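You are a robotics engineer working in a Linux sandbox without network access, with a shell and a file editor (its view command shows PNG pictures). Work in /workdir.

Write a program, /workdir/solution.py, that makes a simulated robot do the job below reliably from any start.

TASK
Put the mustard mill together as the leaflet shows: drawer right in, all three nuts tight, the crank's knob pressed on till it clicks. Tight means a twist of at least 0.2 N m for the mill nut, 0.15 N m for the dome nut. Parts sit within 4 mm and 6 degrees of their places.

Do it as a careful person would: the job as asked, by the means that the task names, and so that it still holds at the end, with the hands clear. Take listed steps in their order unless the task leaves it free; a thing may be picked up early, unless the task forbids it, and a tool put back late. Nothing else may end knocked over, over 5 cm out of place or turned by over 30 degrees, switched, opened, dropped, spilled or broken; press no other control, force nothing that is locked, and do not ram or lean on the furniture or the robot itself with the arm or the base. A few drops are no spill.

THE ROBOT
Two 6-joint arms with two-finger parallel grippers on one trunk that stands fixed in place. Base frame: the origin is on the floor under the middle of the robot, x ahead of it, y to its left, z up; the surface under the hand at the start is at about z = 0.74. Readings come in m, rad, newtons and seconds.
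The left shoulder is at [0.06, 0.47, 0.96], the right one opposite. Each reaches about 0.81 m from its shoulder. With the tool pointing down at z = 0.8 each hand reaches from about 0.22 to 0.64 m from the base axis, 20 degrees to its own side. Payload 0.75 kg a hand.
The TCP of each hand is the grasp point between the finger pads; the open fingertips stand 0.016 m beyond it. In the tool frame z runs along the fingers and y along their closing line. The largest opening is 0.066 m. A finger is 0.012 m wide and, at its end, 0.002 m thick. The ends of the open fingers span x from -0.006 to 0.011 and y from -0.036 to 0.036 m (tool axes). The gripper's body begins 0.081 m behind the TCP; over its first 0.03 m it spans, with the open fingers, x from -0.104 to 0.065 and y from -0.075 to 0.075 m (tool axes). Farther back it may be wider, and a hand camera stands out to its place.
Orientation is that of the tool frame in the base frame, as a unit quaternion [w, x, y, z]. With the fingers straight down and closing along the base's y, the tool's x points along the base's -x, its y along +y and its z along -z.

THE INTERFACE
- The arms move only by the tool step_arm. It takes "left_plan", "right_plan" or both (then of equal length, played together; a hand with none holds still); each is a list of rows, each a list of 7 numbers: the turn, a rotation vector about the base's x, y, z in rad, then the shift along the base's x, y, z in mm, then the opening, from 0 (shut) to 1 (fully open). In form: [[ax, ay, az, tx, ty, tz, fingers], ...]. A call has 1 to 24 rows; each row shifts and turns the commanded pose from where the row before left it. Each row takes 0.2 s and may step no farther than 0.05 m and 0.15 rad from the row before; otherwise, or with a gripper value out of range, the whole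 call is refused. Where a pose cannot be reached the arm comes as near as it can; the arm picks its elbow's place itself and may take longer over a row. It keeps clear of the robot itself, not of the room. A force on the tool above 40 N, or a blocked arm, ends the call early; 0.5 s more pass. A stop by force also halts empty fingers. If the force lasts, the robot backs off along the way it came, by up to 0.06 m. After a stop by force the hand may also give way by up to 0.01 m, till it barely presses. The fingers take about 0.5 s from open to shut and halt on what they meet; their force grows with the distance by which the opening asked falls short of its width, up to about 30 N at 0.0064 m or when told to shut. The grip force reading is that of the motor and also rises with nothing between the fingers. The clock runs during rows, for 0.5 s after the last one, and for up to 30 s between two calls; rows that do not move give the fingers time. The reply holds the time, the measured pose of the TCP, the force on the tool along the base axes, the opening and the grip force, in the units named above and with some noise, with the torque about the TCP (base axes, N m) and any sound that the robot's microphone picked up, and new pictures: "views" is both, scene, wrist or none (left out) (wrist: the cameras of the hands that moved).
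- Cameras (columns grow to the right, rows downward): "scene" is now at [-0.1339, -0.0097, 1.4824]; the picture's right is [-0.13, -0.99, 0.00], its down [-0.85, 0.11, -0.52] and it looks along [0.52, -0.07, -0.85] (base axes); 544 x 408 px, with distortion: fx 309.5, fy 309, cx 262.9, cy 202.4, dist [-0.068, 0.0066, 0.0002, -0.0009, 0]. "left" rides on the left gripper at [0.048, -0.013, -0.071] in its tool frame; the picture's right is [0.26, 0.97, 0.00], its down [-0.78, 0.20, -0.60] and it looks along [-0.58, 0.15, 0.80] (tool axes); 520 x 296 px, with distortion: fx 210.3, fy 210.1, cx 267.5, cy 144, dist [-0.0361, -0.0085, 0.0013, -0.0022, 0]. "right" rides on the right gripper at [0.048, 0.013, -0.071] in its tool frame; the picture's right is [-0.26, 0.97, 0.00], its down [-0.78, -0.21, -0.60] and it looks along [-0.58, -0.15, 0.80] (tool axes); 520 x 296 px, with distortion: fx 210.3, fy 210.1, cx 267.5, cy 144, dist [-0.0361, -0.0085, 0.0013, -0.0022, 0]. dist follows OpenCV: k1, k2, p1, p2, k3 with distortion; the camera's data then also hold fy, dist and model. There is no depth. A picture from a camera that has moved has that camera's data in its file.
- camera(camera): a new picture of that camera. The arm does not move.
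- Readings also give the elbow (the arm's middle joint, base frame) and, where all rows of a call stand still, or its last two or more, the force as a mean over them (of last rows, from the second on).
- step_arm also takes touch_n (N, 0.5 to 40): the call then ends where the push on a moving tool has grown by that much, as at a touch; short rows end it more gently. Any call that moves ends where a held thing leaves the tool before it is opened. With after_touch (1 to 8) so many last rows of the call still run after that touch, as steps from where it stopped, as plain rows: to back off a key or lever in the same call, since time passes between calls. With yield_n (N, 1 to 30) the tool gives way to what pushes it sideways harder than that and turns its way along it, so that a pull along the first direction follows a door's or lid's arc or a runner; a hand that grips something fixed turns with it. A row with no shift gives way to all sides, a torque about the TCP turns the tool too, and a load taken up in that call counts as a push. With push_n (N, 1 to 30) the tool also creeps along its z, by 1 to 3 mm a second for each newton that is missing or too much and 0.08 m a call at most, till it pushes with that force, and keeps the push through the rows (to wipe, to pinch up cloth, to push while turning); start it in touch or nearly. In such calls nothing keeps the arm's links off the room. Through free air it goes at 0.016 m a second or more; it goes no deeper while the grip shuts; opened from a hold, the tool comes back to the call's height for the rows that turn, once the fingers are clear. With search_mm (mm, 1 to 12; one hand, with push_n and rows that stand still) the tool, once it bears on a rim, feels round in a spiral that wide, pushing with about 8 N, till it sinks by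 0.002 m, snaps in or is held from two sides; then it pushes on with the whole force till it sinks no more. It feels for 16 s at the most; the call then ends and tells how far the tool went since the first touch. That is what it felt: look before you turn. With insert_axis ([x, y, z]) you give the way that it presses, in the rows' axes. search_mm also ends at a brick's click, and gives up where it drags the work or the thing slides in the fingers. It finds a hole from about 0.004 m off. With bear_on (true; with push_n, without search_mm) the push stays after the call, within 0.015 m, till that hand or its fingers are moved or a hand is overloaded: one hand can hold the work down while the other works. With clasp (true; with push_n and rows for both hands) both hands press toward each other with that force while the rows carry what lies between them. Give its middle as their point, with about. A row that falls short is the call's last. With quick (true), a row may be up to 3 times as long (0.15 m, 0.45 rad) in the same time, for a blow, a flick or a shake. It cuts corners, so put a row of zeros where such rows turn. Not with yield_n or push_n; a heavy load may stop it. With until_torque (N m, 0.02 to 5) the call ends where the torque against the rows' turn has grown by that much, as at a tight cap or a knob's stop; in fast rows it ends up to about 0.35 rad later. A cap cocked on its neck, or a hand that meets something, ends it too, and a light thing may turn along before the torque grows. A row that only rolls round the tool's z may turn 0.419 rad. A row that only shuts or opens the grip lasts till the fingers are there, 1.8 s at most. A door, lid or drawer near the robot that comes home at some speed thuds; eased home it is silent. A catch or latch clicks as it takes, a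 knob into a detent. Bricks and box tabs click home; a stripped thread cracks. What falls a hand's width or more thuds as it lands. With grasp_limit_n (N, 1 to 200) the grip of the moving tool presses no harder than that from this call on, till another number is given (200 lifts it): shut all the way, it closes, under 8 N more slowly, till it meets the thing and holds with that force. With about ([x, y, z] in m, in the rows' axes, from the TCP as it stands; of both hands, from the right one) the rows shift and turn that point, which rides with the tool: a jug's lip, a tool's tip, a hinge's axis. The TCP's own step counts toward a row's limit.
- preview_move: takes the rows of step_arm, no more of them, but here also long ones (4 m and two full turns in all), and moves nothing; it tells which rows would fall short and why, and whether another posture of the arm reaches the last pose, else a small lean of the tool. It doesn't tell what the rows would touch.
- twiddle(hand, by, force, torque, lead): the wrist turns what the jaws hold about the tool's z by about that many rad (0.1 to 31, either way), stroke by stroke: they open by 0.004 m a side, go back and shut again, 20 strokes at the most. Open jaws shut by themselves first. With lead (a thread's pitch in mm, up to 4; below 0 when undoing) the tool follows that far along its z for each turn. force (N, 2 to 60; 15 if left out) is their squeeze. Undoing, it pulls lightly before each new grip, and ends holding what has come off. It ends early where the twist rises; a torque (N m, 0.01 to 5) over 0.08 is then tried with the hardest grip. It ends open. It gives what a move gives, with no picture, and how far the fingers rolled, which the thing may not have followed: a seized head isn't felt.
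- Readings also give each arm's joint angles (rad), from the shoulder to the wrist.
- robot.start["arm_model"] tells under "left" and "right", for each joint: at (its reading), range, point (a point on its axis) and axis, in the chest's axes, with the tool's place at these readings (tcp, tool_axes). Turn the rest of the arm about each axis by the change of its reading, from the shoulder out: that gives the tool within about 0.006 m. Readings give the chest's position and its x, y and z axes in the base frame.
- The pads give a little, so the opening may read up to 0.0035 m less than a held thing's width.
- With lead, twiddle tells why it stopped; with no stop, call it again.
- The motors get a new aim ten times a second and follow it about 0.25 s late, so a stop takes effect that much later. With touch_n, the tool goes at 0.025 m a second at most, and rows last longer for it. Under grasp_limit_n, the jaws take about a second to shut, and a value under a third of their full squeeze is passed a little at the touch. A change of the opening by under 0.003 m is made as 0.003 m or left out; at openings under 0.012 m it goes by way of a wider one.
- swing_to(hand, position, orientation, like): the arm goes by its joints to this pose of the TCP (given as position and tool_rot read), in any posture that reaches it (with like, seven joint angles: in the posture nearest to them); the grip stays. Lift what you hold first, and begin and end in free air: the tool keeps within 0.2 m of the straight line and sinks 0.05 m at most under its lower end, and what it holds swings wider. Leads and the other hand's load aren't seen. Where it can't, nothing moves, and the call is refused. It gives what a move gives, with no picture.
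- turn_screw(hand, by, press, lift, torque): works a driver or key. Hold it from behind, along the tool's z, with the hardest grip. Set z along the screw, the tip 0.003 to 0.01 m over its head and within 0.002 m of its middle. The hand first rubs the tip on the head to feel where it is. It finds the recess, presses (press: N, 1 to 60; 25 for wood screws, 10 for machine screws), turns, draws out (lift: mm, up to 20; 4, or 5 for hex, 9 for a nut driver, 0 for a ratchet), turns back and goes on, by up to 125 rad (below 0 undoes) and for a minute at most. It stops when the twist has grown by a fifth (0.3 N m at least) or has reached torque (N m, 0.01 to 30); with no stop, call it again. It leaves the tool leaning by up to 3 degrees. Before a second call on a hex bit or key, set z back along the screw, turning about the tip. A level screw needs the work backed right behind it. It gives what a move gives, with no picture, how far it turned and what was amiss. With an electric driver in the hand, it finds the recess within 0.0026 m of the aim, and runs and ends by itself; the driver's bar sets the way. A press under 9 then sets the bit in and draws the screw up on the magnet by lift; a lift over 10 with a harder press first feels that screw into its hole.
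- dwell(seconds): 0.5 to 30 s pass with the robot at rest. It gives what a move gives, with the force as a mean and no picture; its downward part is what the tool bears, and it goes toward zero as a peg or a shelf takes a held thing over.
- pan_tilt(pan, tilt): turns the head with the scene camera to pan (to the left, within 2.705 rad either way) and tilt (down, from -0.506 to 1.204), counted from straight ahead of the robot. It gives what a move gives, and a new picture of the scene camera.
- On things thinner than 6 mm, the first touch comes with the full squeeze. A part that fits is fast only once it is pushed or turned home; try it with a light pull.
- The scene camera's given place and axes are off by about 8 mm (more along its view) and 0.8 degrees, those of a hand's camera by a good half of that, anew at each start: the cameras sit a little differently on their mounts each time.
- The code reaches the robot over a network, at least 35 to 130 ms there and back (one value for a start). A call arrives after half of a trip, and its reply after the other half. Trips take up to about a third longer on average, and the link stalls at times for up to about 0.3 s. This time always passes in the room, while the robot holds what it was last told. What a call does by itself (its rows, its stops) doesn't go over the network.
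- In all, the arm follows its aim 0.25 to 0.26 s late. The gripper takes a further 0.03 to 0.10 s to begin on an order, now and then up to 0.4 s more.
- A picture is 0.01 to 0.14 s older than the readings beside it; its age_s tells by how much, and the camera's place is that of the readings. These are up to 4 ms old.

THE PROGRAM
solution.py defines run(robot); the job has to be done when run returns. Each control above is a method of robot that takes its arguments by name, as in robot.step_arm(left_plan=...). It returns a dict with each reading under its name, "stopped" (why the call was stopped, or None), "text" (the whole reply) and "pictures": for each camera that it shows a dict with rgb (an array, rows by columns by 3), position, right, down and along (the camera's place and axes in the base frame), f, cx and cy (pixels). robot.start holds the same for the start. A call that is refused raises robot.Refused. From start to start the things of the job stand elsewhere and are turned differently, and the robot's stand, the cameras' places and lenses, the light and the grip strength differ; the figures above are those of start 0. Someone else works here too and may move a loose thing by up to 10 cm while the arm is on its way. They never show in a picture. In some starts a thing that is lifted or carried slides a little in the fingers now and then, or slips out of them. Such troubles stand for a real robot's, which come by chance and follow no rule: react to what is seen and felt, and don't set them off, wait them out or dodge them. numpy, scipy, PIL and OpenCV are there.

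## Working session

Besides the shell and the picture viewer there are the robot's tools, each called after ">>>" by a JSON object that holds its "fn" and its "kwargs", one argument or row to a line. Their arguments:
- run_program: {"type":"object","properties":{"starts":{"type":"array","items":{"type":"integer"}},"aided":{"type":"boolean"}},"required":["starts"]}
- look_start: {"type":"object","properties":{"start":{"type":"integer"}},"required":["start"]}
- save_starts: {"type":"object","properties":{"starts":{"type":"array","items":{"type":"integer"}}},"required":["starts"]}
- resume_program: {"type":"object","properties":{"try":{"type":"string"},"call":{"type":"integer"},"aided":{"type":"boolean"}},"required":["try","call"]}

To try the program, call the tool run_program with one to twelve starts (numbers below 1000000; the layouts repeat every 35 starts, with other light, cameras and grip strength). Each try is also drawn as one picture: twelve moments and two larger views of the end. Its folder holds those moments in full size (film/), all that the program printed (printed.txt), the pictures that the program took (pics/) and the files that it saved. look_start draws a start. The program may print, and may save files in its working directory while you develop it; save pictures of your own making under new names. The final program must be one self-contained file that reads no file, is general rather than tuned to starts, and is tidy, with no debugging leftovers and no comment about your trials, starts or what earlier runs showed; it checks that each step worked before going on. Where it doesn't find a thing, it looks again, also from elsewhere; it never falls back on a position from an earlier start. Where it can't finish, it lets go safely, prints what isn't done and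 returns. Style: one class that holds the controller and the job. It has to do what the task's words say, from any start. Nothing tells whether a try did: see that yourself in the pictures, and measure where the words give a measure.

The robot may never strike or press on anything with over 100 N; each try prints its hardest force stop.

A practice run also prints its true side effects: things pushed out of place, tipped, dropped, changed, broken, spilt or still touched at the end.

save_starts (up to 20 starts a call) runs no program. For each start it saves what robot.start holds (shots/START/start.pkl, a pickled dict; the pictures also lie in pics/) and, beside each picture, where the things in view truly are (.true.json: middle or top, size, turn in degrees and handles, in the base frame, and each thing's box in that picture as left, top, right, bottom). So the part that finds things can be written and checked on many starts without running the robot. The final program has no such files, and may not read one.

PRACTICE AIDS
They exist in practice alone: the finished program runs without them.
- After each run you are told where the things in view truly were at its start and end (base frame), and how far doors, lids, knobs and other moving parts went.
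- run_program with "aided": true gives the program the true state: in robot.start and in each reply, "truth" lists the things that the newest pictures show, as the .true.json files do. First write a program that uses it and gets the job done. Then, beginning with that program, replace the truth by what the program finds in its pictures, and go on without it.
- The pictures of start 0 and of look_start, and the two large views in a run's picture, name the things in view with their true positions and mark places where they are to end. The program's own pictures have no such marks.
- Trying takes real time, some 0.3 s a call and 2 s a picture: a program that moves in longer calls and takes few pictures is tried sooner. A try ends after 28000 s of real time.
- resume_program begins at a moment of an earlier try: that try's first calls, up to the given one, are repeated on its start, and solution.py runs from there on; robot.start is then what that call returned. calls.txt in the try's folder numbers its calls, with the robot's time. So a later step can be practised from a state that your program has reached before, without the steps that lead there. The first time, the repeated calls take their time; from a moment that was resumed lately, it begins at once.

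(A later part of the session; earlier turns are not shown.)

```bash
cd /workdir && cat src/f_motion.py
```

```text
    # ------------------------------------------------------------ moving

    def joints_to(self, hand, tool, near=PARKED):
        """The joint readings at which the tool truly has this pose."""
        joints = joints_for(inverse(self.where(hand + ' shoulder')) @ tool @ inverse(self.poses[hand]), near)
        return None if joints is None else joints - self.arms[hand].offsets

    def take_command(self, hand):
        """Makes the arm's aim known, by sending it to where it is."""
        self.arms[hand].aim = tool_at(self.arms[hand].joints)
        self.call('swing_to', hand=hand, position=self.readings[hand + '_position'],
                  orientation=self.readings[hand + '_tool_rot'], like=self.readings[hand + '_joint angles'])

    def send(self, hand, aims):
        arm, rows = self.arms[hand], []
        for aim in aims:
            count = int(max(np.divide(apart(aim, arm.aim), (48, 8)))) + 1
            change = np.concatenate([vector_of(aim[:3, :3] @ arm.aim[:3, :3].T), aim[:3, 3] - arm.aim[:3, 3]])
            rows += [[*change / count, arm.opening / WIDEST]] * count
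            arm.aim = aim
        for part in np.array_split(np.array(rows), -(-len(rows) // 24)):
            reply = self.call('step_arm', **{hand + '_plan': part.tolist()})
            if reply['stopped'] or 'out of reach' in reply['text']:
                arm.aim = tool_at(arm.joints)
                if not arm.load and 'left the tool' in reply['text']:
                    return  # the fingers slid round a tight nut
                raise RuntimeError(f"the {hand} arm stopped in {reply['stopped'] or 'reaching'}")

    def drive(self, hand, path, free=True, force=(0, 0, 0)):
        """Leads the joints along a path, aiming each beyond it by what it sags and sticks, and by what the force takes.

        Slight turns of the aim are left out, as the wrist follows them roughly. A move in free air teaches the rest of the lag.
        """
        arm, aims = self.arms[hand], [self.arms[hand].aim]
        last, load_kg = arm.joints.copy(), kind_of(arm.load).kg if arm.load else 0
        for joints in path:
            frames = joint_frames(joints)
            wanted = joints + joint_torques(frames, frames[-1][:3, 3], force) / STIFFNESS
            moving = np.abs(wanted - last) > LEAST_TURN
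            arm.sides[moving], last[moving] = np.sign(wanted - last)[moving], wanted[moving]
            sag, band = joint_play(frames, load_kg)
            aims.append(tool_at(wanted - sag + arm.sides * band + arm.trim))
            if apart(*aims[-2:])[1] < 0.4:
                aims[-1][:3, :3] = aims[-2][:3, :3]
        self.send(hand, aims[1:])
        if free:
            trim = joints_for(arm.aim, arm.joints) - arm.joints + sag - arm.sides * band
            arm.trim = np.clip(trim, -0.025, 0.025)
        elif np.linalg.norm(self.where(hand)[:2, 3]) < 120:
            self.loosen('board', 0.001 * SHOVED)
        if arm.load:
            carry = adjoint(inverse(self.poses[arm.load]))
            self.loosen(arm.load, 0.05 * carry @ GRIPPED @ carry.T)

    def follow(self, hand, tools, **options):
        path = [self.arms[hand].joints]
        for tool in tools:
            path.append(self.joints_to(hand, tool, path[-1]))
            if path[-1] is None:
                raise RuntimeError(f'the {hand} arm is out of reach')
        self.drive(hand, path[1:], **options)

    def tip(self, hand):
        """The point of the tool's frame that has to be exact: the foot of what it holds, or else the pads' middle."""
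        load = self.arms[hand].load
        return self.poses[load][:3, 3] if load else PAD

    def slide(self, hand, tool, pace=8.0, leeway=0.7, **options):
        """Moves the tip straight to where this tool pose has it, by about pace a row; turns within the leeway are left out."""
        start = self.where(hand)
        if apart(start, tool)[1] < leeway:
            tool = pose(apply(tool, self.tip(hand)) - apply(start, self.tip(hand))) @ start
        count = int(1.3 * max(apart(start, tool)) / pace) + 1
        self.follow(hand, [between(start, tool, np.sin(np.pi / 2 * (i + 1) / count)) for i in range(count)], **options)

    def steer(self, hand, tool, within=0.5, pace=8.0):
        """Slides to a pose in free air till the tip is there."""
        for _ in range(4):
            self.slide(hand, tool, pace)
            if np.linalg.norm(apply(tool, self.tip(hand)) - apply(self.where(hand), self.tip(hand))) < within:
                return

    def set_opening(self, hand, opening):
        """Sets the fingers, and waits till they are there or have shut on something."""
        arm = self.arms[hand]
        arm.opening = float(np.clip(opening, 0, WIDEST))
        for _ in range(3):
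            self.send(hand, [arm.aim])
            wider = self.width(hand) - arm.opening
            if abs(wider) < 2.5 or wider > 0 and self.readings[hand + '_gripper_force'] > 15:
                return

    def grip(self, hand, name, width):
        for _ in range(3):
            self.set_opening(hand, 0)
            if -4.5 < self.width(hand) - width < 2.5:
                return
        raise RuntimeError(f'the grip missed the {name}')

    def obstacles(self, but=(), hand=None, tools=()):
        """The solids and the surface points of all that stands about, and of a hand where it is and at further tool poses."""
        names = [name for name in sorted(self.parts) if name not in but and self.parents[name] != OTHER.get(hand, '')]
        board = self.where('board')
        solids = [bare(MILL), moved(bare(join(FIXTURES, self.leaflet)), board), moved(DECK, self.where('base'))]
        solids += [moved(bare(kind_of(name).shape), self.where(name)) for name in names]
        points = [MILL_SKIN, apply(board, FIXTURES_SKIN), apply(board, self.leaflet.points)]
        points += [apply(self.where(name), kind_of(name).skin) for name in names]
        for tool in [self.where(hand), *tools] if hand else []:
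            solids.append(moved(bare(gripper(round(self.width(hand)))), tool))
            points.append(apply(tool, hand_skin(round(self.width(hand)))))
        return join(*solids), np.concatenate(points)

    def clearance(self, hand, joints, body, obstacles):
        """How far the hand's body and its forearm stay from the ground, and from all else."""
        frames = self.where(hand + ' shoulder') @ np.array(joint_frames(joints + self.arms[hand].offsets))
        tool, (solids, points) = frames[-1] @ self.poses[hand], obstacles
        corners, near = apply(tool, body.points), apply(inverse(tool), points)
        near = near[(np.abs(near - (-20, 0, -55)) < (130, 100, 200)).all(1)]
        return gap(GROUND, apply(inverse(self.where('board')), corners)), min(gap(body, near), gap(solids, corners), gap(FOREARM_SOLID, apply(inverse(frames[3]), points[::3])))

    def route(self, hand, goal):
        """Postures to pass on a clear way to the goal's joints: straight if it can be, else drawn back or arched, else roundabout."""
        arm, obstacles = self.arms[hand], self.obstacles(hand=OTHER[hand])
        body = gripper(round(max(arm.opening, self.width(hand))))
        if arm.load:
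            points = apply(self.poses[arm.load], kind_of(arm.load).skin)
            spread = unit(np.array(list(itertools.product((-1, 0, 1), repeat=3))))
            body = join(body, solid(points[np.unique((points @ spread.T).argmax(0))]))
        ends = [min(self.clearance(hand, q, body, obstacles)) for q in (arm.joints, goal)]
        chance, arch = np.random.default_rng(0), np.array([0, -1, 0, 0, 0.5, 0])
        for attempt in range(200):
            back, shares = ((0, (0, 1)), (0, (0.3, 0.7)), (60, (0, 1)))[attempt % 3]
            first, last = (drawn_back(q, back) for q in (arm.joints, goal))
            stops = [first + s * (last - first) + 0.06 * min(attempt // 3, 8) * arch for s in shares]
            if attempt > 26:
                stops = [q + chance.normal(0, (0.2, 0.15, 0.3, 0.2, 0.2, 0.3)) for q in stops]
            way = [arm.joints, first, *stops, last, goal]
            path = joint_path(way, 12.0)
            slope = 2 * np.arange(len(path)) - 1.5
            wanted = np.minimum(np.minimum(ends[0] + slope, ends[1] + slope[::-1]), 20)
            if all((LIMITS[:, 0] < q).all() and (q < LIMITS[:, 1]).all() and q[2] > 0.33 for q in stops) and all(
                    min(self.clearance(hand, path[i], body, obstacles)) > wanted[i] for i in chance.permutation(len(path))):
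                return way
        raise RuntimeError(f'the {hand} arm has no clear way')

    def travel(self, hand, tool=None):
        """Takes the hand on a clear way to a tool pose, or to its parking place."""
        goal = PARKED if tool is None else self.joints_to(hand, tool)
        if tool is None and np.abs(self.arms[hand].joints - PARKED).max() < 0.1:
            return
        if goal is None:
            raise RuntimeError(f'the {hand} arm is out of reach')
        self.arms[hand].trim *= 0.5
        self.drive(hand, joint_path(self.route(hand, goal), 28.0, eased=True)[1:])
```

```bash
cd /workdir && cat src/g_handle.py
```

```text
    # ------------------------------------------------------------ choosing holds

    def burden(self, hand, stations, obstacles, bound=np.inf):
        """How hard it is for the hand to take up these (tool pose, opening); infinite if it can't, or if over the bound."""
        postures = [self.joints_to(hand, tool) for tool, _ in stations]
        cost, rooms = max(map(strain, postures)), np.full(2, np.inf)
        for joints, (_, opening) in zip(postures, stations):
            if cost >= bound or rooms.min() < 1.5:
                return np.inf
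            rooms = np.minimum(rooms, self.clearance(hand, joints, gripper(round(opening)), obstacles))
        return cost + 4 * np.exp((1.5 - rooms) / 3).sum() if rooms.min() >= 1.5 else np.inf

    def easiest(self, hand, options, stations_of, obstacles):
        """Of several tool poses the index of the one whose stations are easiest, and its burden."""
        strains = [strain(self.joints_to(hand, tool)) for tool in options]
        best, least = None, np.inf
        for i in np.argsort(strains):
            if strains[i] < least:
                cost = self.burden(hand, stations_of(options[i]), obstacles, least)
                best, least = (i, cost) if cost < least else (best, least)
        return best, least

    def takings(self, name, lying_at, obstacles, among=None):
        """For each (hand, number of the hold) that can pick the part up: the burden, and the hold as it lies on the part."""
        kind_, found = kind_of(name), {}
        lying_at = raised(lying_at, max(-gap(GROUND, apply(inverse(self.where('board')) @ lying_at, kind_.skin)), 0))
        for hand, number in itertools.product(HANDS, range(len(kind_.holds))) if among is None else among:
            hold = kind_.holds[number]
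            twins, opening = [twin @ hold.tool for twin in kind_.twins], min(hold.width + OPEN_TO_TAKE, WIDEST)
            best, cost = self.easiest(hand, [lying_at @ tool for tool in twins], lambda tool: [
                (backed(tool, back), opening) for back in (0, 15, STANDOFF)] + [(raised(tool, 25), opening)], obstacles)
            if best is not None:
                found[hand, number] = cost + hold.cost + self.tried[name, hand, number], twins[best]
        return found

    def placings(self, name, step, obstacles, among=None):
        """For each (hand, number of the hold) that can bring the part to one of the step's seats: the burden, and the seat."""
        kind_, found, far = kind_of(name), {}, step.clear + HOVER
        seats = [seat @ twin for seat in step.seats for twin in kind_.twins[:len(SPINS)]]
        lane = [pose(out * step.way) for out in np.linspace(far, 0, int(far / 25) + 1, endpoint=False)]
        lane += [pose(rotation=turn(Z, side * step.twist)) for side in (1, -1) if step.twist > 5]
        for hand, number in itertools.product(HANDS, range(len(kind_.holds))) if among is None else among:
            hold = kind_.holds[number]
            opening = min(hold.width + OPEN_TO_LEAVE, WIDEST)
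            best, cost = self.easiest(hand, [seat @ hold.tool for seat in seats], lambda tool: [
                (backed(tool, back), opening) for back in (0, 15, 30, STANDOFF)] + [(out @ tool, hold.width) for out in lane], obstacles)
            if best is not None:
                found[hand, number] = cost, seats[best]
        return found

    def best_carry(self, name, takings, placings, step):
        return cheapest(Carry(takings[key][0] + cost, name, *key, takings[key][1], seat, step)
                        for key, (cost, seat) in placings.items() if key in takings)

    def free_places(self, name, rest, obstacles):
        """Steps that set a part down on the board where it is in nothing's way; those in reach of both hands first."""
        kind_, (solids, points), board = kind_of(name), obstacles, self.where('board')
        spots = apply(board, list(itertools.product(range(BOARD[0] + 30, BOARD[1] - 30, 30), range(-300, 301, 30), [0])))
        room = cKDTree(points * (1, 1, 0)).query(spots)[0]
        if 'drawer' not in [name, *self.fitted]:
            room[np.abs(spots[:, 1]) < 120] = 0
        if name == 'cone' and rest[2, 2] > 0.9 and np.linalg.norm(self.offset(name, board @ CONE_STAND)) > 10:
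            yield Step([board @ CONE_STAND], Z, 6, (6,), on='board')
        sideways = np.abs(spots[:, 1] - self.where('base')[1, 3])
        for i in np.argsort(sideways / 4 + spots[:, 0] / 8 - np.minimum(room, 70)):
            for yaw in range(0, 360 // len(kind_.twins), 30) if rest[2, 2] > 0.9 else range(0, 360, 45):
                seat = pose(spots[i], turn(Z, yaw)) @ rest
                part = apply(seat, kind_.skin)
                if room[i] > 25 and gap(solids, part) > 8 and (apply(inverse(board), part)[:, 0] > BOARD[0]).all() and (
                        cKDTree(part[::5]).query(points[::3], distance_upper_bound=15)[0] > 15).all():
                    yield Step([seat], on='board')

    def plan_aside(self, name, takings, onward, obstacles):
        """The best carry to a free place from which one of the onward holds can take the part, with the cost of both; or None."""
        for rest in kind_of(name).rests[:1 if self.where(name)[2, 2] > 0.9 else 2]:
            options = []
            for step in itertools.islice(self.free_places(name, rest, obstacles), 150):
                further = self.takings(name, step.seats[0], obstacles, onward)
                carry = further and self.best_carry(name, takings, self.placings(name, step, obstacles, takings), step)
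                if carry:
                    options.append(carry._replace(cost=carry.cost + min(cost + onward[key][0] for key, (cost, _) in further.items())))
                if len(options) == 6 or options and step.gates:
                    break
            if options:
                return cheapest(options)
        return None

    def step_for(self, name):
        """The part's step in the mill's frame, less the seat that its like has taken."""
        step = STEPS[sort_of(name)]
        under = pose(CRANK_Z * Z, turn(Z, self.crank_heading())) if step.on == 'crank' and 'crank' in self.fitted else np.eye(4)
        taken = [self.where(other)[:3, 3] for other in self.fitted if other != name and sort_of(other) == sort_of(name)]
        return step._replace(seats=[under @ seat for seat in step.seats if all(np.linalg.norm(seat[:3, 3] - at) > 40 for at in taken)])

    def plan(self, name):
        """The next carry: of the part to its seat, or else to where it can be held better, or else of what is in its way."""
        step, place = self.step_for(name), self.where(name)
        loose = sorted(self.parts - {name, *self.fitted}, key=lambda other: min(
            np.linalg.norm(self.offset(other, m)) for m in (place, pose(step.clear * step.way) @ step.seats[0])))
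        for without in [[]] + [[other] for other in loose[:4]] + [loose[:2], loose[:4]]:
            obstacles = self.obstacles(but=[name, *without])
            takings, placings = self.takings(name, place, obstacles), self.placings(name, step, obstacles)
            carry = self.best_carry(name, takings, placings, step)
            if takings and placings and (not carry or carry.cost > 7):
                carry = cheapest([carry, self.plan_aside(name, takings, placings, obstacles)])
            if carry and not without:
                return carry
            for other in without if carry else []:
                obstacles = self.obstacles(but=[other])
                onward = self.placings(other, self.step_for(other), obstacles)
                carry = self.plan_aside(other, self.takings(other, self.where(other), obstacles), onward, obstacles)
                if carry:
                    return carry._replace(cost=carry.cost + 20)
        return None

    # ------------------------------------------------------------ picking and placing

    def offset(self, name, seat):
        return self.where(name)[:3, 3] - seat[:3, 3]

    def shortfall(self, name):
        """How far a part is from the nearest of its seats, along its way and across it."""
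        step = self.step_for(name)
        offset = min((self.offset(name, seat) for seat in step.seats), key=np.linalg.norm)
        return offset @ step.way, np.linalg.norm(np.cross(offset, step.way))

    def tool_for(self, hand, part):
        """The tool's pose that gives the held part this pose."""
        return part @ inverse(self.poses[self.arms[hand].load])

    def way_out(self, name):
        """The step that would bring a part to where it is now: by its own way if it is in the mill, else from above."""
        step, (along, across) = STEPS[sort_of(name)], self.shortfall(name)
        if across < 9 and -15 < along < step.clear + 5:
            return Step([self.where(name)], step.way, step.clear - along)
        return Step([self.where(name)], Z, 14)

    def lift(self, hand):
        step = self.way_out(self.arms[hand].load)
        self.slide(hand, pose((step.clear + HOVER) * step.way) @ self.where(hand), free=False)

    def pick(self, carry):
        """Closes in on the part by sight, grips it and lifts it."""
        name, hand, arm, hold = carry.name, carry.hand, self.arms[carry.hand], kind_of(carry.name).holds[carry.number]
        arm.opening = min(hold.width + OPEN_TO_TAKE, WIDEST)
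        self.travel(hand, backed(self.where(name) @ carry.taken, STANDOFF))
        self.loosen(name, doubt_of(pose(kind_of(name).middle, self.where(name)[:3, :3].T), (0.5, 0.5, 2), (1.5, 1.5, 0.5)))
        for back in (22, 0):
            if name not in self.look(hand, name):
                raise RuntimeError(f'the {name} is not where it was')
            if not back:
                self.slide(hand, backed(self.where(name) @ carry.taken, 5))
            self.steer(hand, backed(self.where(name) @ carry.taken, back), 1.5 if back else 0.7)
        self.grip(hand, name, hold.width)
        slip = inverse(self.where(hand)) @ self.where(name) @ carry.taken
        slip[1, 3] = 0
        self.believe(name, hand, slip @ inverse(hold.tool), adjoint(hold.tool) @ GRIPPED @ adjoint(hold.tool).T)
        arm.load, arm.grip, arm.way_back = name, self.width(hand), self.way_out(name)
        self.lift(hand)
        if name not in self.look(hand):
            raise RuntimeError(f'the {name} is not seen in the hand')

    def post(self, hand, target, across, lean=55, back=90, tools=()):
        """Posts a free hand where its camera sees the target across a direction, clear of the other hand's tool poses."""
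        obstacles, best, least = self.obstacles(hand=OTHER[hand], tools=tools), None, np.inf
        for azimuth, steeper, farther in itertools.product(range(-180, 180, 15), (25, 10, -5, -20), (0, 40, 80)):
            tool = backed(pose(target, aimed(azimuth, lean - steeper)), back + farther)
            joints, eye = self.joints_to(hand, tool), (tool @ self.poses[hand + ' camera'])[:3, 3]
            cost = strain(joints) + (farther + abs(steeper)) / 40 + 5 * (unit(across) @ unit(target - eye)) ** 2
            if cost < least and min(self.clearance(hand, joints, gripper(WIDEST), obstacles)) > 30 and (
                    (1 - cast(obstacles[0], eye, (target - eye)[None])[0][0]) * np.linalg.norm(target - eye) < 60):
                best, least = tool, cost
        if best is not None:
            self.arms[hand].opening = WIDEST
            self.travel(hand, best)
        return best is not None

    def pass_gate(self, name, seat, step, gate, before, watcher):
        """Brings the held part past a gate; where it catches, it feels round for the way in, backs off and tries again."""
        hand, way, across = self.parents[name], step.way, np.cross(Y, step.way)
        depth = max(gate - 6, -2)

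        def tool(out, aside, twist=0):
            return self.tool_for(hand, pose(out * way + aside[0] * Y + aside[1] * across) @ seat @ pose(rotation=turn(Z, twist)))

        for attempt in range(8):
            aside = level(137.5 * attempt) * np.sqrt(max(attempt - 1, 0))
            for out, camera in ((8, hand), (5, watcher), (2.5, None)):
                if camera:
                    self.look(camera, *[name] * (camera != hand), *['crank'] * (step.on == 'crank'))
                self.slide(hand, tool(min(gate + out, before), aside), 5, free=before > gate + 20)
            self.slide(hand, tool(depth, aside), 3, free=False)
            if self.offset(name, seat) @ way > (gate + max(depth, 0)) / 2:
                shares = np.linspace(0, 1, 18 + step.twist)[1:]
                self.follow(hand, [tool(depth, aside + 1.6 * np.sin(np.pi * s) * level(40 * i), step.twist * np.sin(2 * np.pi * s))
                                   for i, s in enumerate(shares)], free=False)
            if self.offset(name, seat) @ way < (gate + max(depth, 0)) / 2:
                return
            self.slide(hand, tool(min(gate + 13, before), aside), 5, free=False)
        raise RuntimeError(f'the {name} does not go in')

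    def place(self, hand, seat, step):
        """Takes the held part to its seat, with the other hand watching where it has to fit; gives the hands that see it."""
        name, watcher, before = self.arms[hand].load, hand, np.inf
        self.travel(hand, self.tool_for(hand, pose((step.clear + HOVER) * step.way) @ seat))
        if step.gates:
            tools = [self.tool_for(hand, seat @ pose(rotation=turn(Z, side * step.twist))) for side in (1, -1)]
            target = seat[:3, 3] + (step.gates[-1] + 5) * step.way
            if self.post(OTHER[hand], target, target - self.where(hand + ' camera')[:3, 3], tools=tools + [backed(tools[0], STANDOFF)]):
                watcher = OTHER[hand]
                self.look(watcher, name)
        self.look(hand)
        if step.clear > max(step.gates, default=0) + 5:
            self.steer(hand, self.tool_for(hand, pose((step.clear + 5) * step.way) @ seat), 1.0)
        for gate in step.gates:
            self.pass_gate(name, seat, step, gate, before, watcher)
            before = gate - 1
        for out in [3] * (before > 7) + [-2]:
            self.slide(hand, self.tool_for(hand, pose(out * step.way) @ seat), free=False)
        return sorted({hand, watcher})

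    def draw_back(self, hand, opening):
        self.set_opening(hand, opening)
        self.slide(hand, backed(self.where(hand), STANDOFF), free=False)

    def let_go(self, hand, on):
        """Opens the fingers a little and draws them back; the part stays on the thing named."""
        arm, name = self.arms[hand], self.arms[hand].load
        self.believe(name, on, inverse(self.where(on)) @ self.where(name), doubt_of(pose(kind_of(name).middle), 1.5, 1.2))
        arm.load = None
        self.draw_back(hand, self.width(hand) + OPEN_TO_LEAVE + 1.5)

    def move(self, carry):
        """Carries a part, and looks whether it has come to rest as planned."""
        name, hand = carry.name, carry.hand
        self.travel(OTHER[hand])
        self.unsure = name
        self.tried[name, hand, carry.number] += 1
        self.pick(carry)
        cameras = self.place(hand, carry.seat, carry.step)
        self.let_go(hand, carry.step.on)
        if name == 'crank' and carry.step.on == 'mill':
            self.believe(name, 'mill', self.where(name) @ CRANK_DROOP, 3 * CRANK_PLAY + doubt_of(np.eye(4), 0, 1))
        if not [camera for camera in cameras if name in self.look(camera, name)]:
            raise RuntimeError(f'the {name} is not where it was put')
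        self.unsure = None
```

```bash
cd /workdir && cat src/h_screw.py src/j_job.py
```

```text
    # ------------------------------------------------------------ screwing and pressing

    def easy_run(self, hand, tools, opening, obstacles):
        """Through how many of the tool poses the hand can go at ease, free to draw back; less a little for the strain."""
        joints, count = self.joints_to(hand, tools[0]), 0
        for tool in tools:
            joints = self.joints_to(hand, tool, PARKED if joints is None else joints)
            if strain(joints) > 3 or strain(self.joints_to(hand, backed(tool, STANDOFF), joints)) > 8 or (
                    min(self.clearance(hand, joints, gripper(opening), obstacles)) < 2):
                break
            count += 1 - strain(joints) / 3 / len(tools)
        return count

    def longest_arc(self, hand, tool_of, opening, obstacles):
        """The longest clockwise run of azimuths, up to 150 degrees, through which the hand can go at ease."""
        best, start = np.zeros(0), 180
        while start > -180:
            azimuths = start - 5 * np.arange(31)
            count = int(np.ceil(self.easy_run(hand, [tool_of(azimuth) for azimuth in azimuths], opening, obstacles)))
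            best, start = max(best, azimuths[:count], key=len), start - 5 * (count + 1)
        return best

    def twist_after(self, hand, name, tools):
        """Goes through the tool poses; gives the torque then read against a clockwise turn of the nut, in N m."""
        self.follow(hand, tools, free=False)
        lever = (self.where(hand)[:3, 3] - self.where(name)[:3, 3]) / 1000
        return (self.readings[hand + '_ft_torque'] + np.cross(lever, self.readings[hand + '_force']))[2]

    def tighten(self, name, hands):
        """Runs a nut down its thread stroke by stroke, till three grips in a row have met the twist at which it is tight.

        A first stroke with open fingers tells how much of the twist read is the arm's own friction. As that varies along the arc,
        each of the three grips has to meet the twist farther along it.
        """
        (seat_z, tight), opening, marks = THREADS[sort_of(name)], 36, [name] + ['crank'] * ('crank' in self.fitted)

        def tool(azimuth, lean, z=None):
            x, y, now = self.where(name)[:3, 3]
            return pose((x, y, 12.5 + (now if z is None else z)), aimed(azimuth, lean)) @ pose(-PAD)

        arcs = [(self.longest_arc(hand, lambda azimuth: tool(azimuth, lean, seat_z + 1), opening,
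                                  self.obstacles([name], OTHER[hand] if len(hands) == 1 else None)), hand, lean)
                for hand in hands for lean in (0, 15, 25, 30, 35, 40, 45, 50)]
        arc, hand, lean = max(arcs, key=lambda option: len(option[0]))
        if len(arc) < 7:
            raise RuntimeError(f'no hand can turn the {name}')
        if len(hands) > 1:
            self.travel(OTHER[hand])
        self.arms[hand].opening, self.unsure = opening, name
        self.travel(hand, backed(tool(arc[0], lean), 30))
        if name not in self.look(hand, *marks):
            raise RuntimeError(f'the {name} is not on its thread')
        self.steer(hand, tool(arc[0], lean), 1.5)
        friction = np.median([self.twist_after(hand, name, [tool(azimuth, lean) for azimuth in leg]) for leg in np.array_split(arc[1:], 5)])
        first, turned, reached, firm = self.where(name)[2, 3], 0, arc[-1], 0
        self.note('friction', hand, lean, arc[0], arc[-1], friction)
        while firm < 3:
            if turned > 3600 or turned > 1080 and self.where(name)[2, 3] > max(first - PITCH, seat_z + 3):
                raise RuntimeError(f'the {name} does not get tight')
            way_back = np.linspace(reached, arc[0], int((arc[0] - reached) / 7) + 2)
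            self.follow(hand, [tool(azimuth, lean) for azimuth in way_back[1:]])
            self.look(hand, *marks)
            self.steer(hand, tool(arc[0], lean), 1.0)
            self.grip(hand, name, 26)
            top, twists = self.where(name)[2, 3], []
            legs = np.array_split(arc[1:], len(arc) // 2 if firm or top < seat_z + 1 else 1)
            for count, leg in enumerate(legs):
                twist = self.twist_after(hand, name, [tool(azimuth, lean, top - (1.5 if turned < 400 else 0.5)) for azimuth in leg])
                met, reached = twist - friction > tight and count >= min(2 * firm, len(legs) // 2) or self.readings['stopped'], leg[-1]
                twists.append(twist - friction)
                if met:
                    break
            self.note('STROKE', turned, f'gap {top - seat_z:.2f}', (np.array(twists) * 100).round().astype(int), self.readings['stopped'] or '', truth=marks)
            if self.readings['stopped']:
                reached = arc[np.argmin([apart(tool(azimuth, lean), self.where(hand))[1] for azimuth in arc])]
            turned, firm = turned + arc[0] - reached, firm + 1 if met and top < seat_z + 2.5 else 0
            self.set_opening(hand, opening)
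            self.poses[name][2, 3] = max(top - PITCH * (arc[0] - reached) / 360, seat_z)
            self.loosen(name, doubt_of(np.eye(4), 0, (0.03, 0.03, 0.25)))
            self.look(hand, *marks)
        self.draw_back(hand, opening)
        self.unsure = None

    def crank_heading(self):
        return heading(self.where('crank')[:3, 0]) % 360

    def lead_crank(self, goal, hands):
        """Turns the crank toward an azimuth, as far as one of the hands can, with the open fingers astride its end; gives that hand."""
        def tool(azimuth, lean, skew):
            end = CRANK_ARM * level(azimuth) + (CRANK_Z + (4 if 'dome nut' in self.done else -1)) * Z
            return backed(pose(end, aimed(azimuth + 180 + skew, lean)) @ pose(-PAD), -5)

        def way():
            return np.linspace(self.crank_heading(), goal, int(abs(goal - self.crank_heading()) / 4) + 2)

        obstacles = self.obstacles(but=['crank', 'knob'])
        runs = {(hand, lean, skew): self.easy_run(hand, [backed(tool(way()[0], lean, skew), STANDOFF)] + [
            tool(azimuth, lean, skew) for azimuth in way()], 40, obstacles) - abs(skew) / 200 - abs(lean - 58) / 100
            for hand in hands for lean in (45, 58, 70) for skew in (-30, -15, 0, 15, 30)}
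        hand, *slant = best = max(runs, key=runs.get)
        self.note('LEAD', best, runs[best], len(way()))
        if runs[best] < 1:
            raise RuntimeError('no hand can turn the crank')
        end = way()[min(round(runs[best] - 0.6), len(way())) - 1]
        self.travel(OTHER[hand])
        self.arms[hand].opening = 40
        self.travel(hand, backed(tool(self.crank_heading(), *slant), STANDOFF))
        for back in (25, 0):
            self.check_crank(hand)
            self.steer(hand, backed(tool(self.crank_heading(), *slant), back), 1.0)
        self.set_opening(hand, 28 if 'knob' in self.fitted else 25)
        goal, start = end, self.crank_heading()
        self.follow(hand, [tool(azimuth, *slant) for azimuth in way()], free=False)
        self.poses['crank'] = pose(rotation=turn(Z, end - start)) @ self.poses['crank']
        self.look(hand, 'crank')
        return hand

    def check_crank(self, hand):
        """Looks whether the crank stands on the mill as thought; if not, takes the swing that fits best for the next try."""
        if 'crank' in self.look(hand, 'crank'):
            return
        swung, matches = [pose(rotation=turn(Z, swing)) @ self.poses['crank'] for swing in range(0, 360, 10)], []
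        for self.poses['crank'] in swung:
            found = self.measure(hand, self.view.picture, 'crank')[0]
            matches.append(found.match * min(found.count / 60, 1))
        self.poses['crank'] = swung[np.argmax(matches) * (max(matches) > 0.5)]
        raise RuntimeError('the crank is not where it was')

    def point_crank(self):
        """Turns the crank to where the leaflet shows it."""
        for _ in range(6):
            if abs(self.crank_heading() - CRANK_SHOWN) < 2:
                return
            hand = self.lead_crank(CRANK_SHOWN, HANDS)
            self.draw_back(hand, 40)
            self.check_crank(hand)
        raise RuntimeError('the crank does not stay as the leaflet shows it')

    def press_knob(self):
        """Presses on the knob with the shut fingertips, harder and harder till it clicks."""
        def tool(azimuth, lean, above):
            top = self.where('knob')[:3, 3] + (KNOB_TOP + above) * Z
            return pose(top, aimed(azimuth, lean)) @ pose((-PAD[0] - 5 * (lean > 0), 0, -15))

        obstacles = self.obstacles(but=['knob'])
        cost, hand, *slant = min(
            (self.burden(hand, [(tool(azimuth, lean, above), 0) for above in (-8, 25)], obstacles) + lean / 10, hand, azimuth, lean)
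            for hand, lean, azimuth in itertools.product(HANDS, (0, 15, 25, 35, 45), range(0, 360, 15)))
        self.note('PRESS', cost, hand, slant)
        if cost == np.inf:
            raise RuntimeError('no hand can press the knob')
        self.travel(OTHER[hand])
        self.arms[hand].opening, self.unsure = WIDEST, 'knob'
        self.travel(hand, tool(*slant, 25))
        if 'knob' not in self.look(hand, 'crank', 'knob'):
            raise RuntimeError('the knob is not on its pin')
        self.set_opening(hand, 0)
        self.steer(hand, tool(*slant, 5), 0.7)
        self.slide(hand, tool(*slant, -1), 3, free=False)
        for force in range(4, 53, 4):
            self.follow(hand, [tool(*slant, -1)] * 2, free=False, force=-force * Z)
            self.note('force', force, np.array(self.readings[hand + '_force']))
            if self.clicked() or self.readings[hand + '_force'][2] > 33:
                break
        self.slide(hand, tool(*slant, 25), free=False)
        self.set_opening(hand, WIDEST)
        if 'knob' not in self.look(hand, 'crank', 'knob') or not self.clicked():
            raise RuntimeError('the knob does not click')
        self.unsure = None

    def clicked(self):
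        return any(word in sound for sound in self.sounds for word in ('snap', 'click'))

    # ------------------------------------------------------------ the job

    def seated(self, name):
        """Whether a part is on its seat; a nut, anywhere on its thread."""
        along, across = self.shortfall(name)
        deepest, leeway = -12 if sort_of(name) in THREADS else -4, 16 if sort_of(name) in TURNING else 6
        return deepest < along < 3.5 and across < 4 and angle_between(self.where(name)[:3, 2], Z) < leeway

    def secure(self, name):
        """Takes a seated part to be one with the mill, and screws or presses it home if it needs that."""
        if name not in self.fitted:
            step, m = self.step_for(name), self.where(name)
            seat = min(step.seats, key=lambda seat: np.linalg.norm(self.offset(name, seat)))[:3, 3]
            place = (*seat[:2], m[2, 3]) if sort_of(name) in TURNING else m[:3, 3] * (1, 1, 0) + seat * Z
            m = pose(place, m[:3, :3] if name == 'crank' else turn_between(m[:3, 2], Z) @ m[:3, :3])
            self.believe(name, step.on, inverse(self.where(step.on)) @ m, doubt_of(np.eye(4), 0.3, (0.5, 0.5, 0.5)))
            self.fitted.append(name)
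        if sort_of(name) == 'mill nut':
            self.tighten(name, HANDS)
        elif name == 'dome nut':
            self.lead_crank(CRANK_HELD, ['left'])
            self.tighten(name, ['right'])
            self.believe('crank', 'mill', pose(CRANK_Z * Z, turn(Z, self.crank_heading())), doubt_of(np.eye(4), 0.5, 0.3))
            self.draw_back('left', 40)
        elif name == 'knob' and not self.clicked():
            self.press_knob()
        self.done.append(name)

    def put_on(self, sort):
        """Carries parts till all of this sort are home."""
        for _ in range(10):
            names = [name for name in PARTS if sort_of(name) == sort and name not in self.done]
            if not names:
                return
            self.find_parts()
            seated = [name for name in names if name in self.fitted or self.seated(name)]
            if seated:
                self.secure(seated[0])
                continue
            carry = cheapest(self.plan(name) for name in names)
            if not carry:
                self.unsure = names[0]
                raise RuntimeError(f'no hand can bring the {sort} to its place')
            self.sounds.clear()
            self.move(carry)
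        raise RuntimeError(f'the {sort} does not stay in its place')

    def recover(self):
        """Gets both hands out of what they were at. A part still held goes back; the one in question is to be found anew."""
        for hand in sorted(HANDS, key=lambda hand: bool(self.arms[hand].load)):
            arm = self.arms[hand]
            if arm.load and self.width(hand) > max(arm.grip - 4, arm.grip / 2):
                self.lift(hand)
                self.take_command(hand)
                self.place(hand, arm.way_back.seats[0], arm.way_back)
                self.let_go(hand, 'board')
            elif arm.load:
                name, arm.load = arm.load, None
                m = self.lie_of(name)
                self.believe(name, 'board', raised(m, -apply(m, kind_of(name).skin)[:, 2].min()), np.eye(6))
                self.draw_back(hand, arm.grip + OPEN_TO_LEAVE)
            elif min(self.clearance(hand, arm.joints, gripper(round(self.width(hand))), self.obstacles())) < 20:
                self.draw_back(hand, max(self.width(hand) + OPEN_TO_LEAVE, arm.opening))
            self.take_command(hand)
            self.travel(hand)
        self.parts.discard(self.unsure)
        self.fitted, self.unsure = [name for name in self.fitted if name in self.parts], None

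    def persist(self, action, *arguments):
        """Tries a step of the job again after each trouble."""
        for attempt in range(7):
            try:
                if attempt:
                    self.recover()
                return action(*arguments)
            except (RuntimeError, self.robot.Refused) as trouble:
                print(f'Trouble: {trouble}.')
                self.note('TROUBLE', trouble)
        raise RuntimeError('the trouble lasts')

    def assemble(self):
        try:
            self.persist(self.find_mill)
            for sort in STEPS:
                if sort == 'knob':
                    self.persist(self.point_crank)
                self.persist(self.put_on, sort)
            self.persist(self.point_crank)
            print('The mustard mill is put together.')
        except RuntimeError as trouble:
            undone = [name for name in PARTS if name not in self.done] or ['turning the crank as the leaflet shows it']
            print(f"Stopped, as {trouble}. Not done: {', '.join(undone)}.")
        with contextlib.suppress(RuntimeError):
            self.persist(self.recover)

    def note(self, *a, **k):
        pass

    def note_finds(self, *a, **k):
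        pass


def run(robot):
    MillAssembler(robot).assemble()
```

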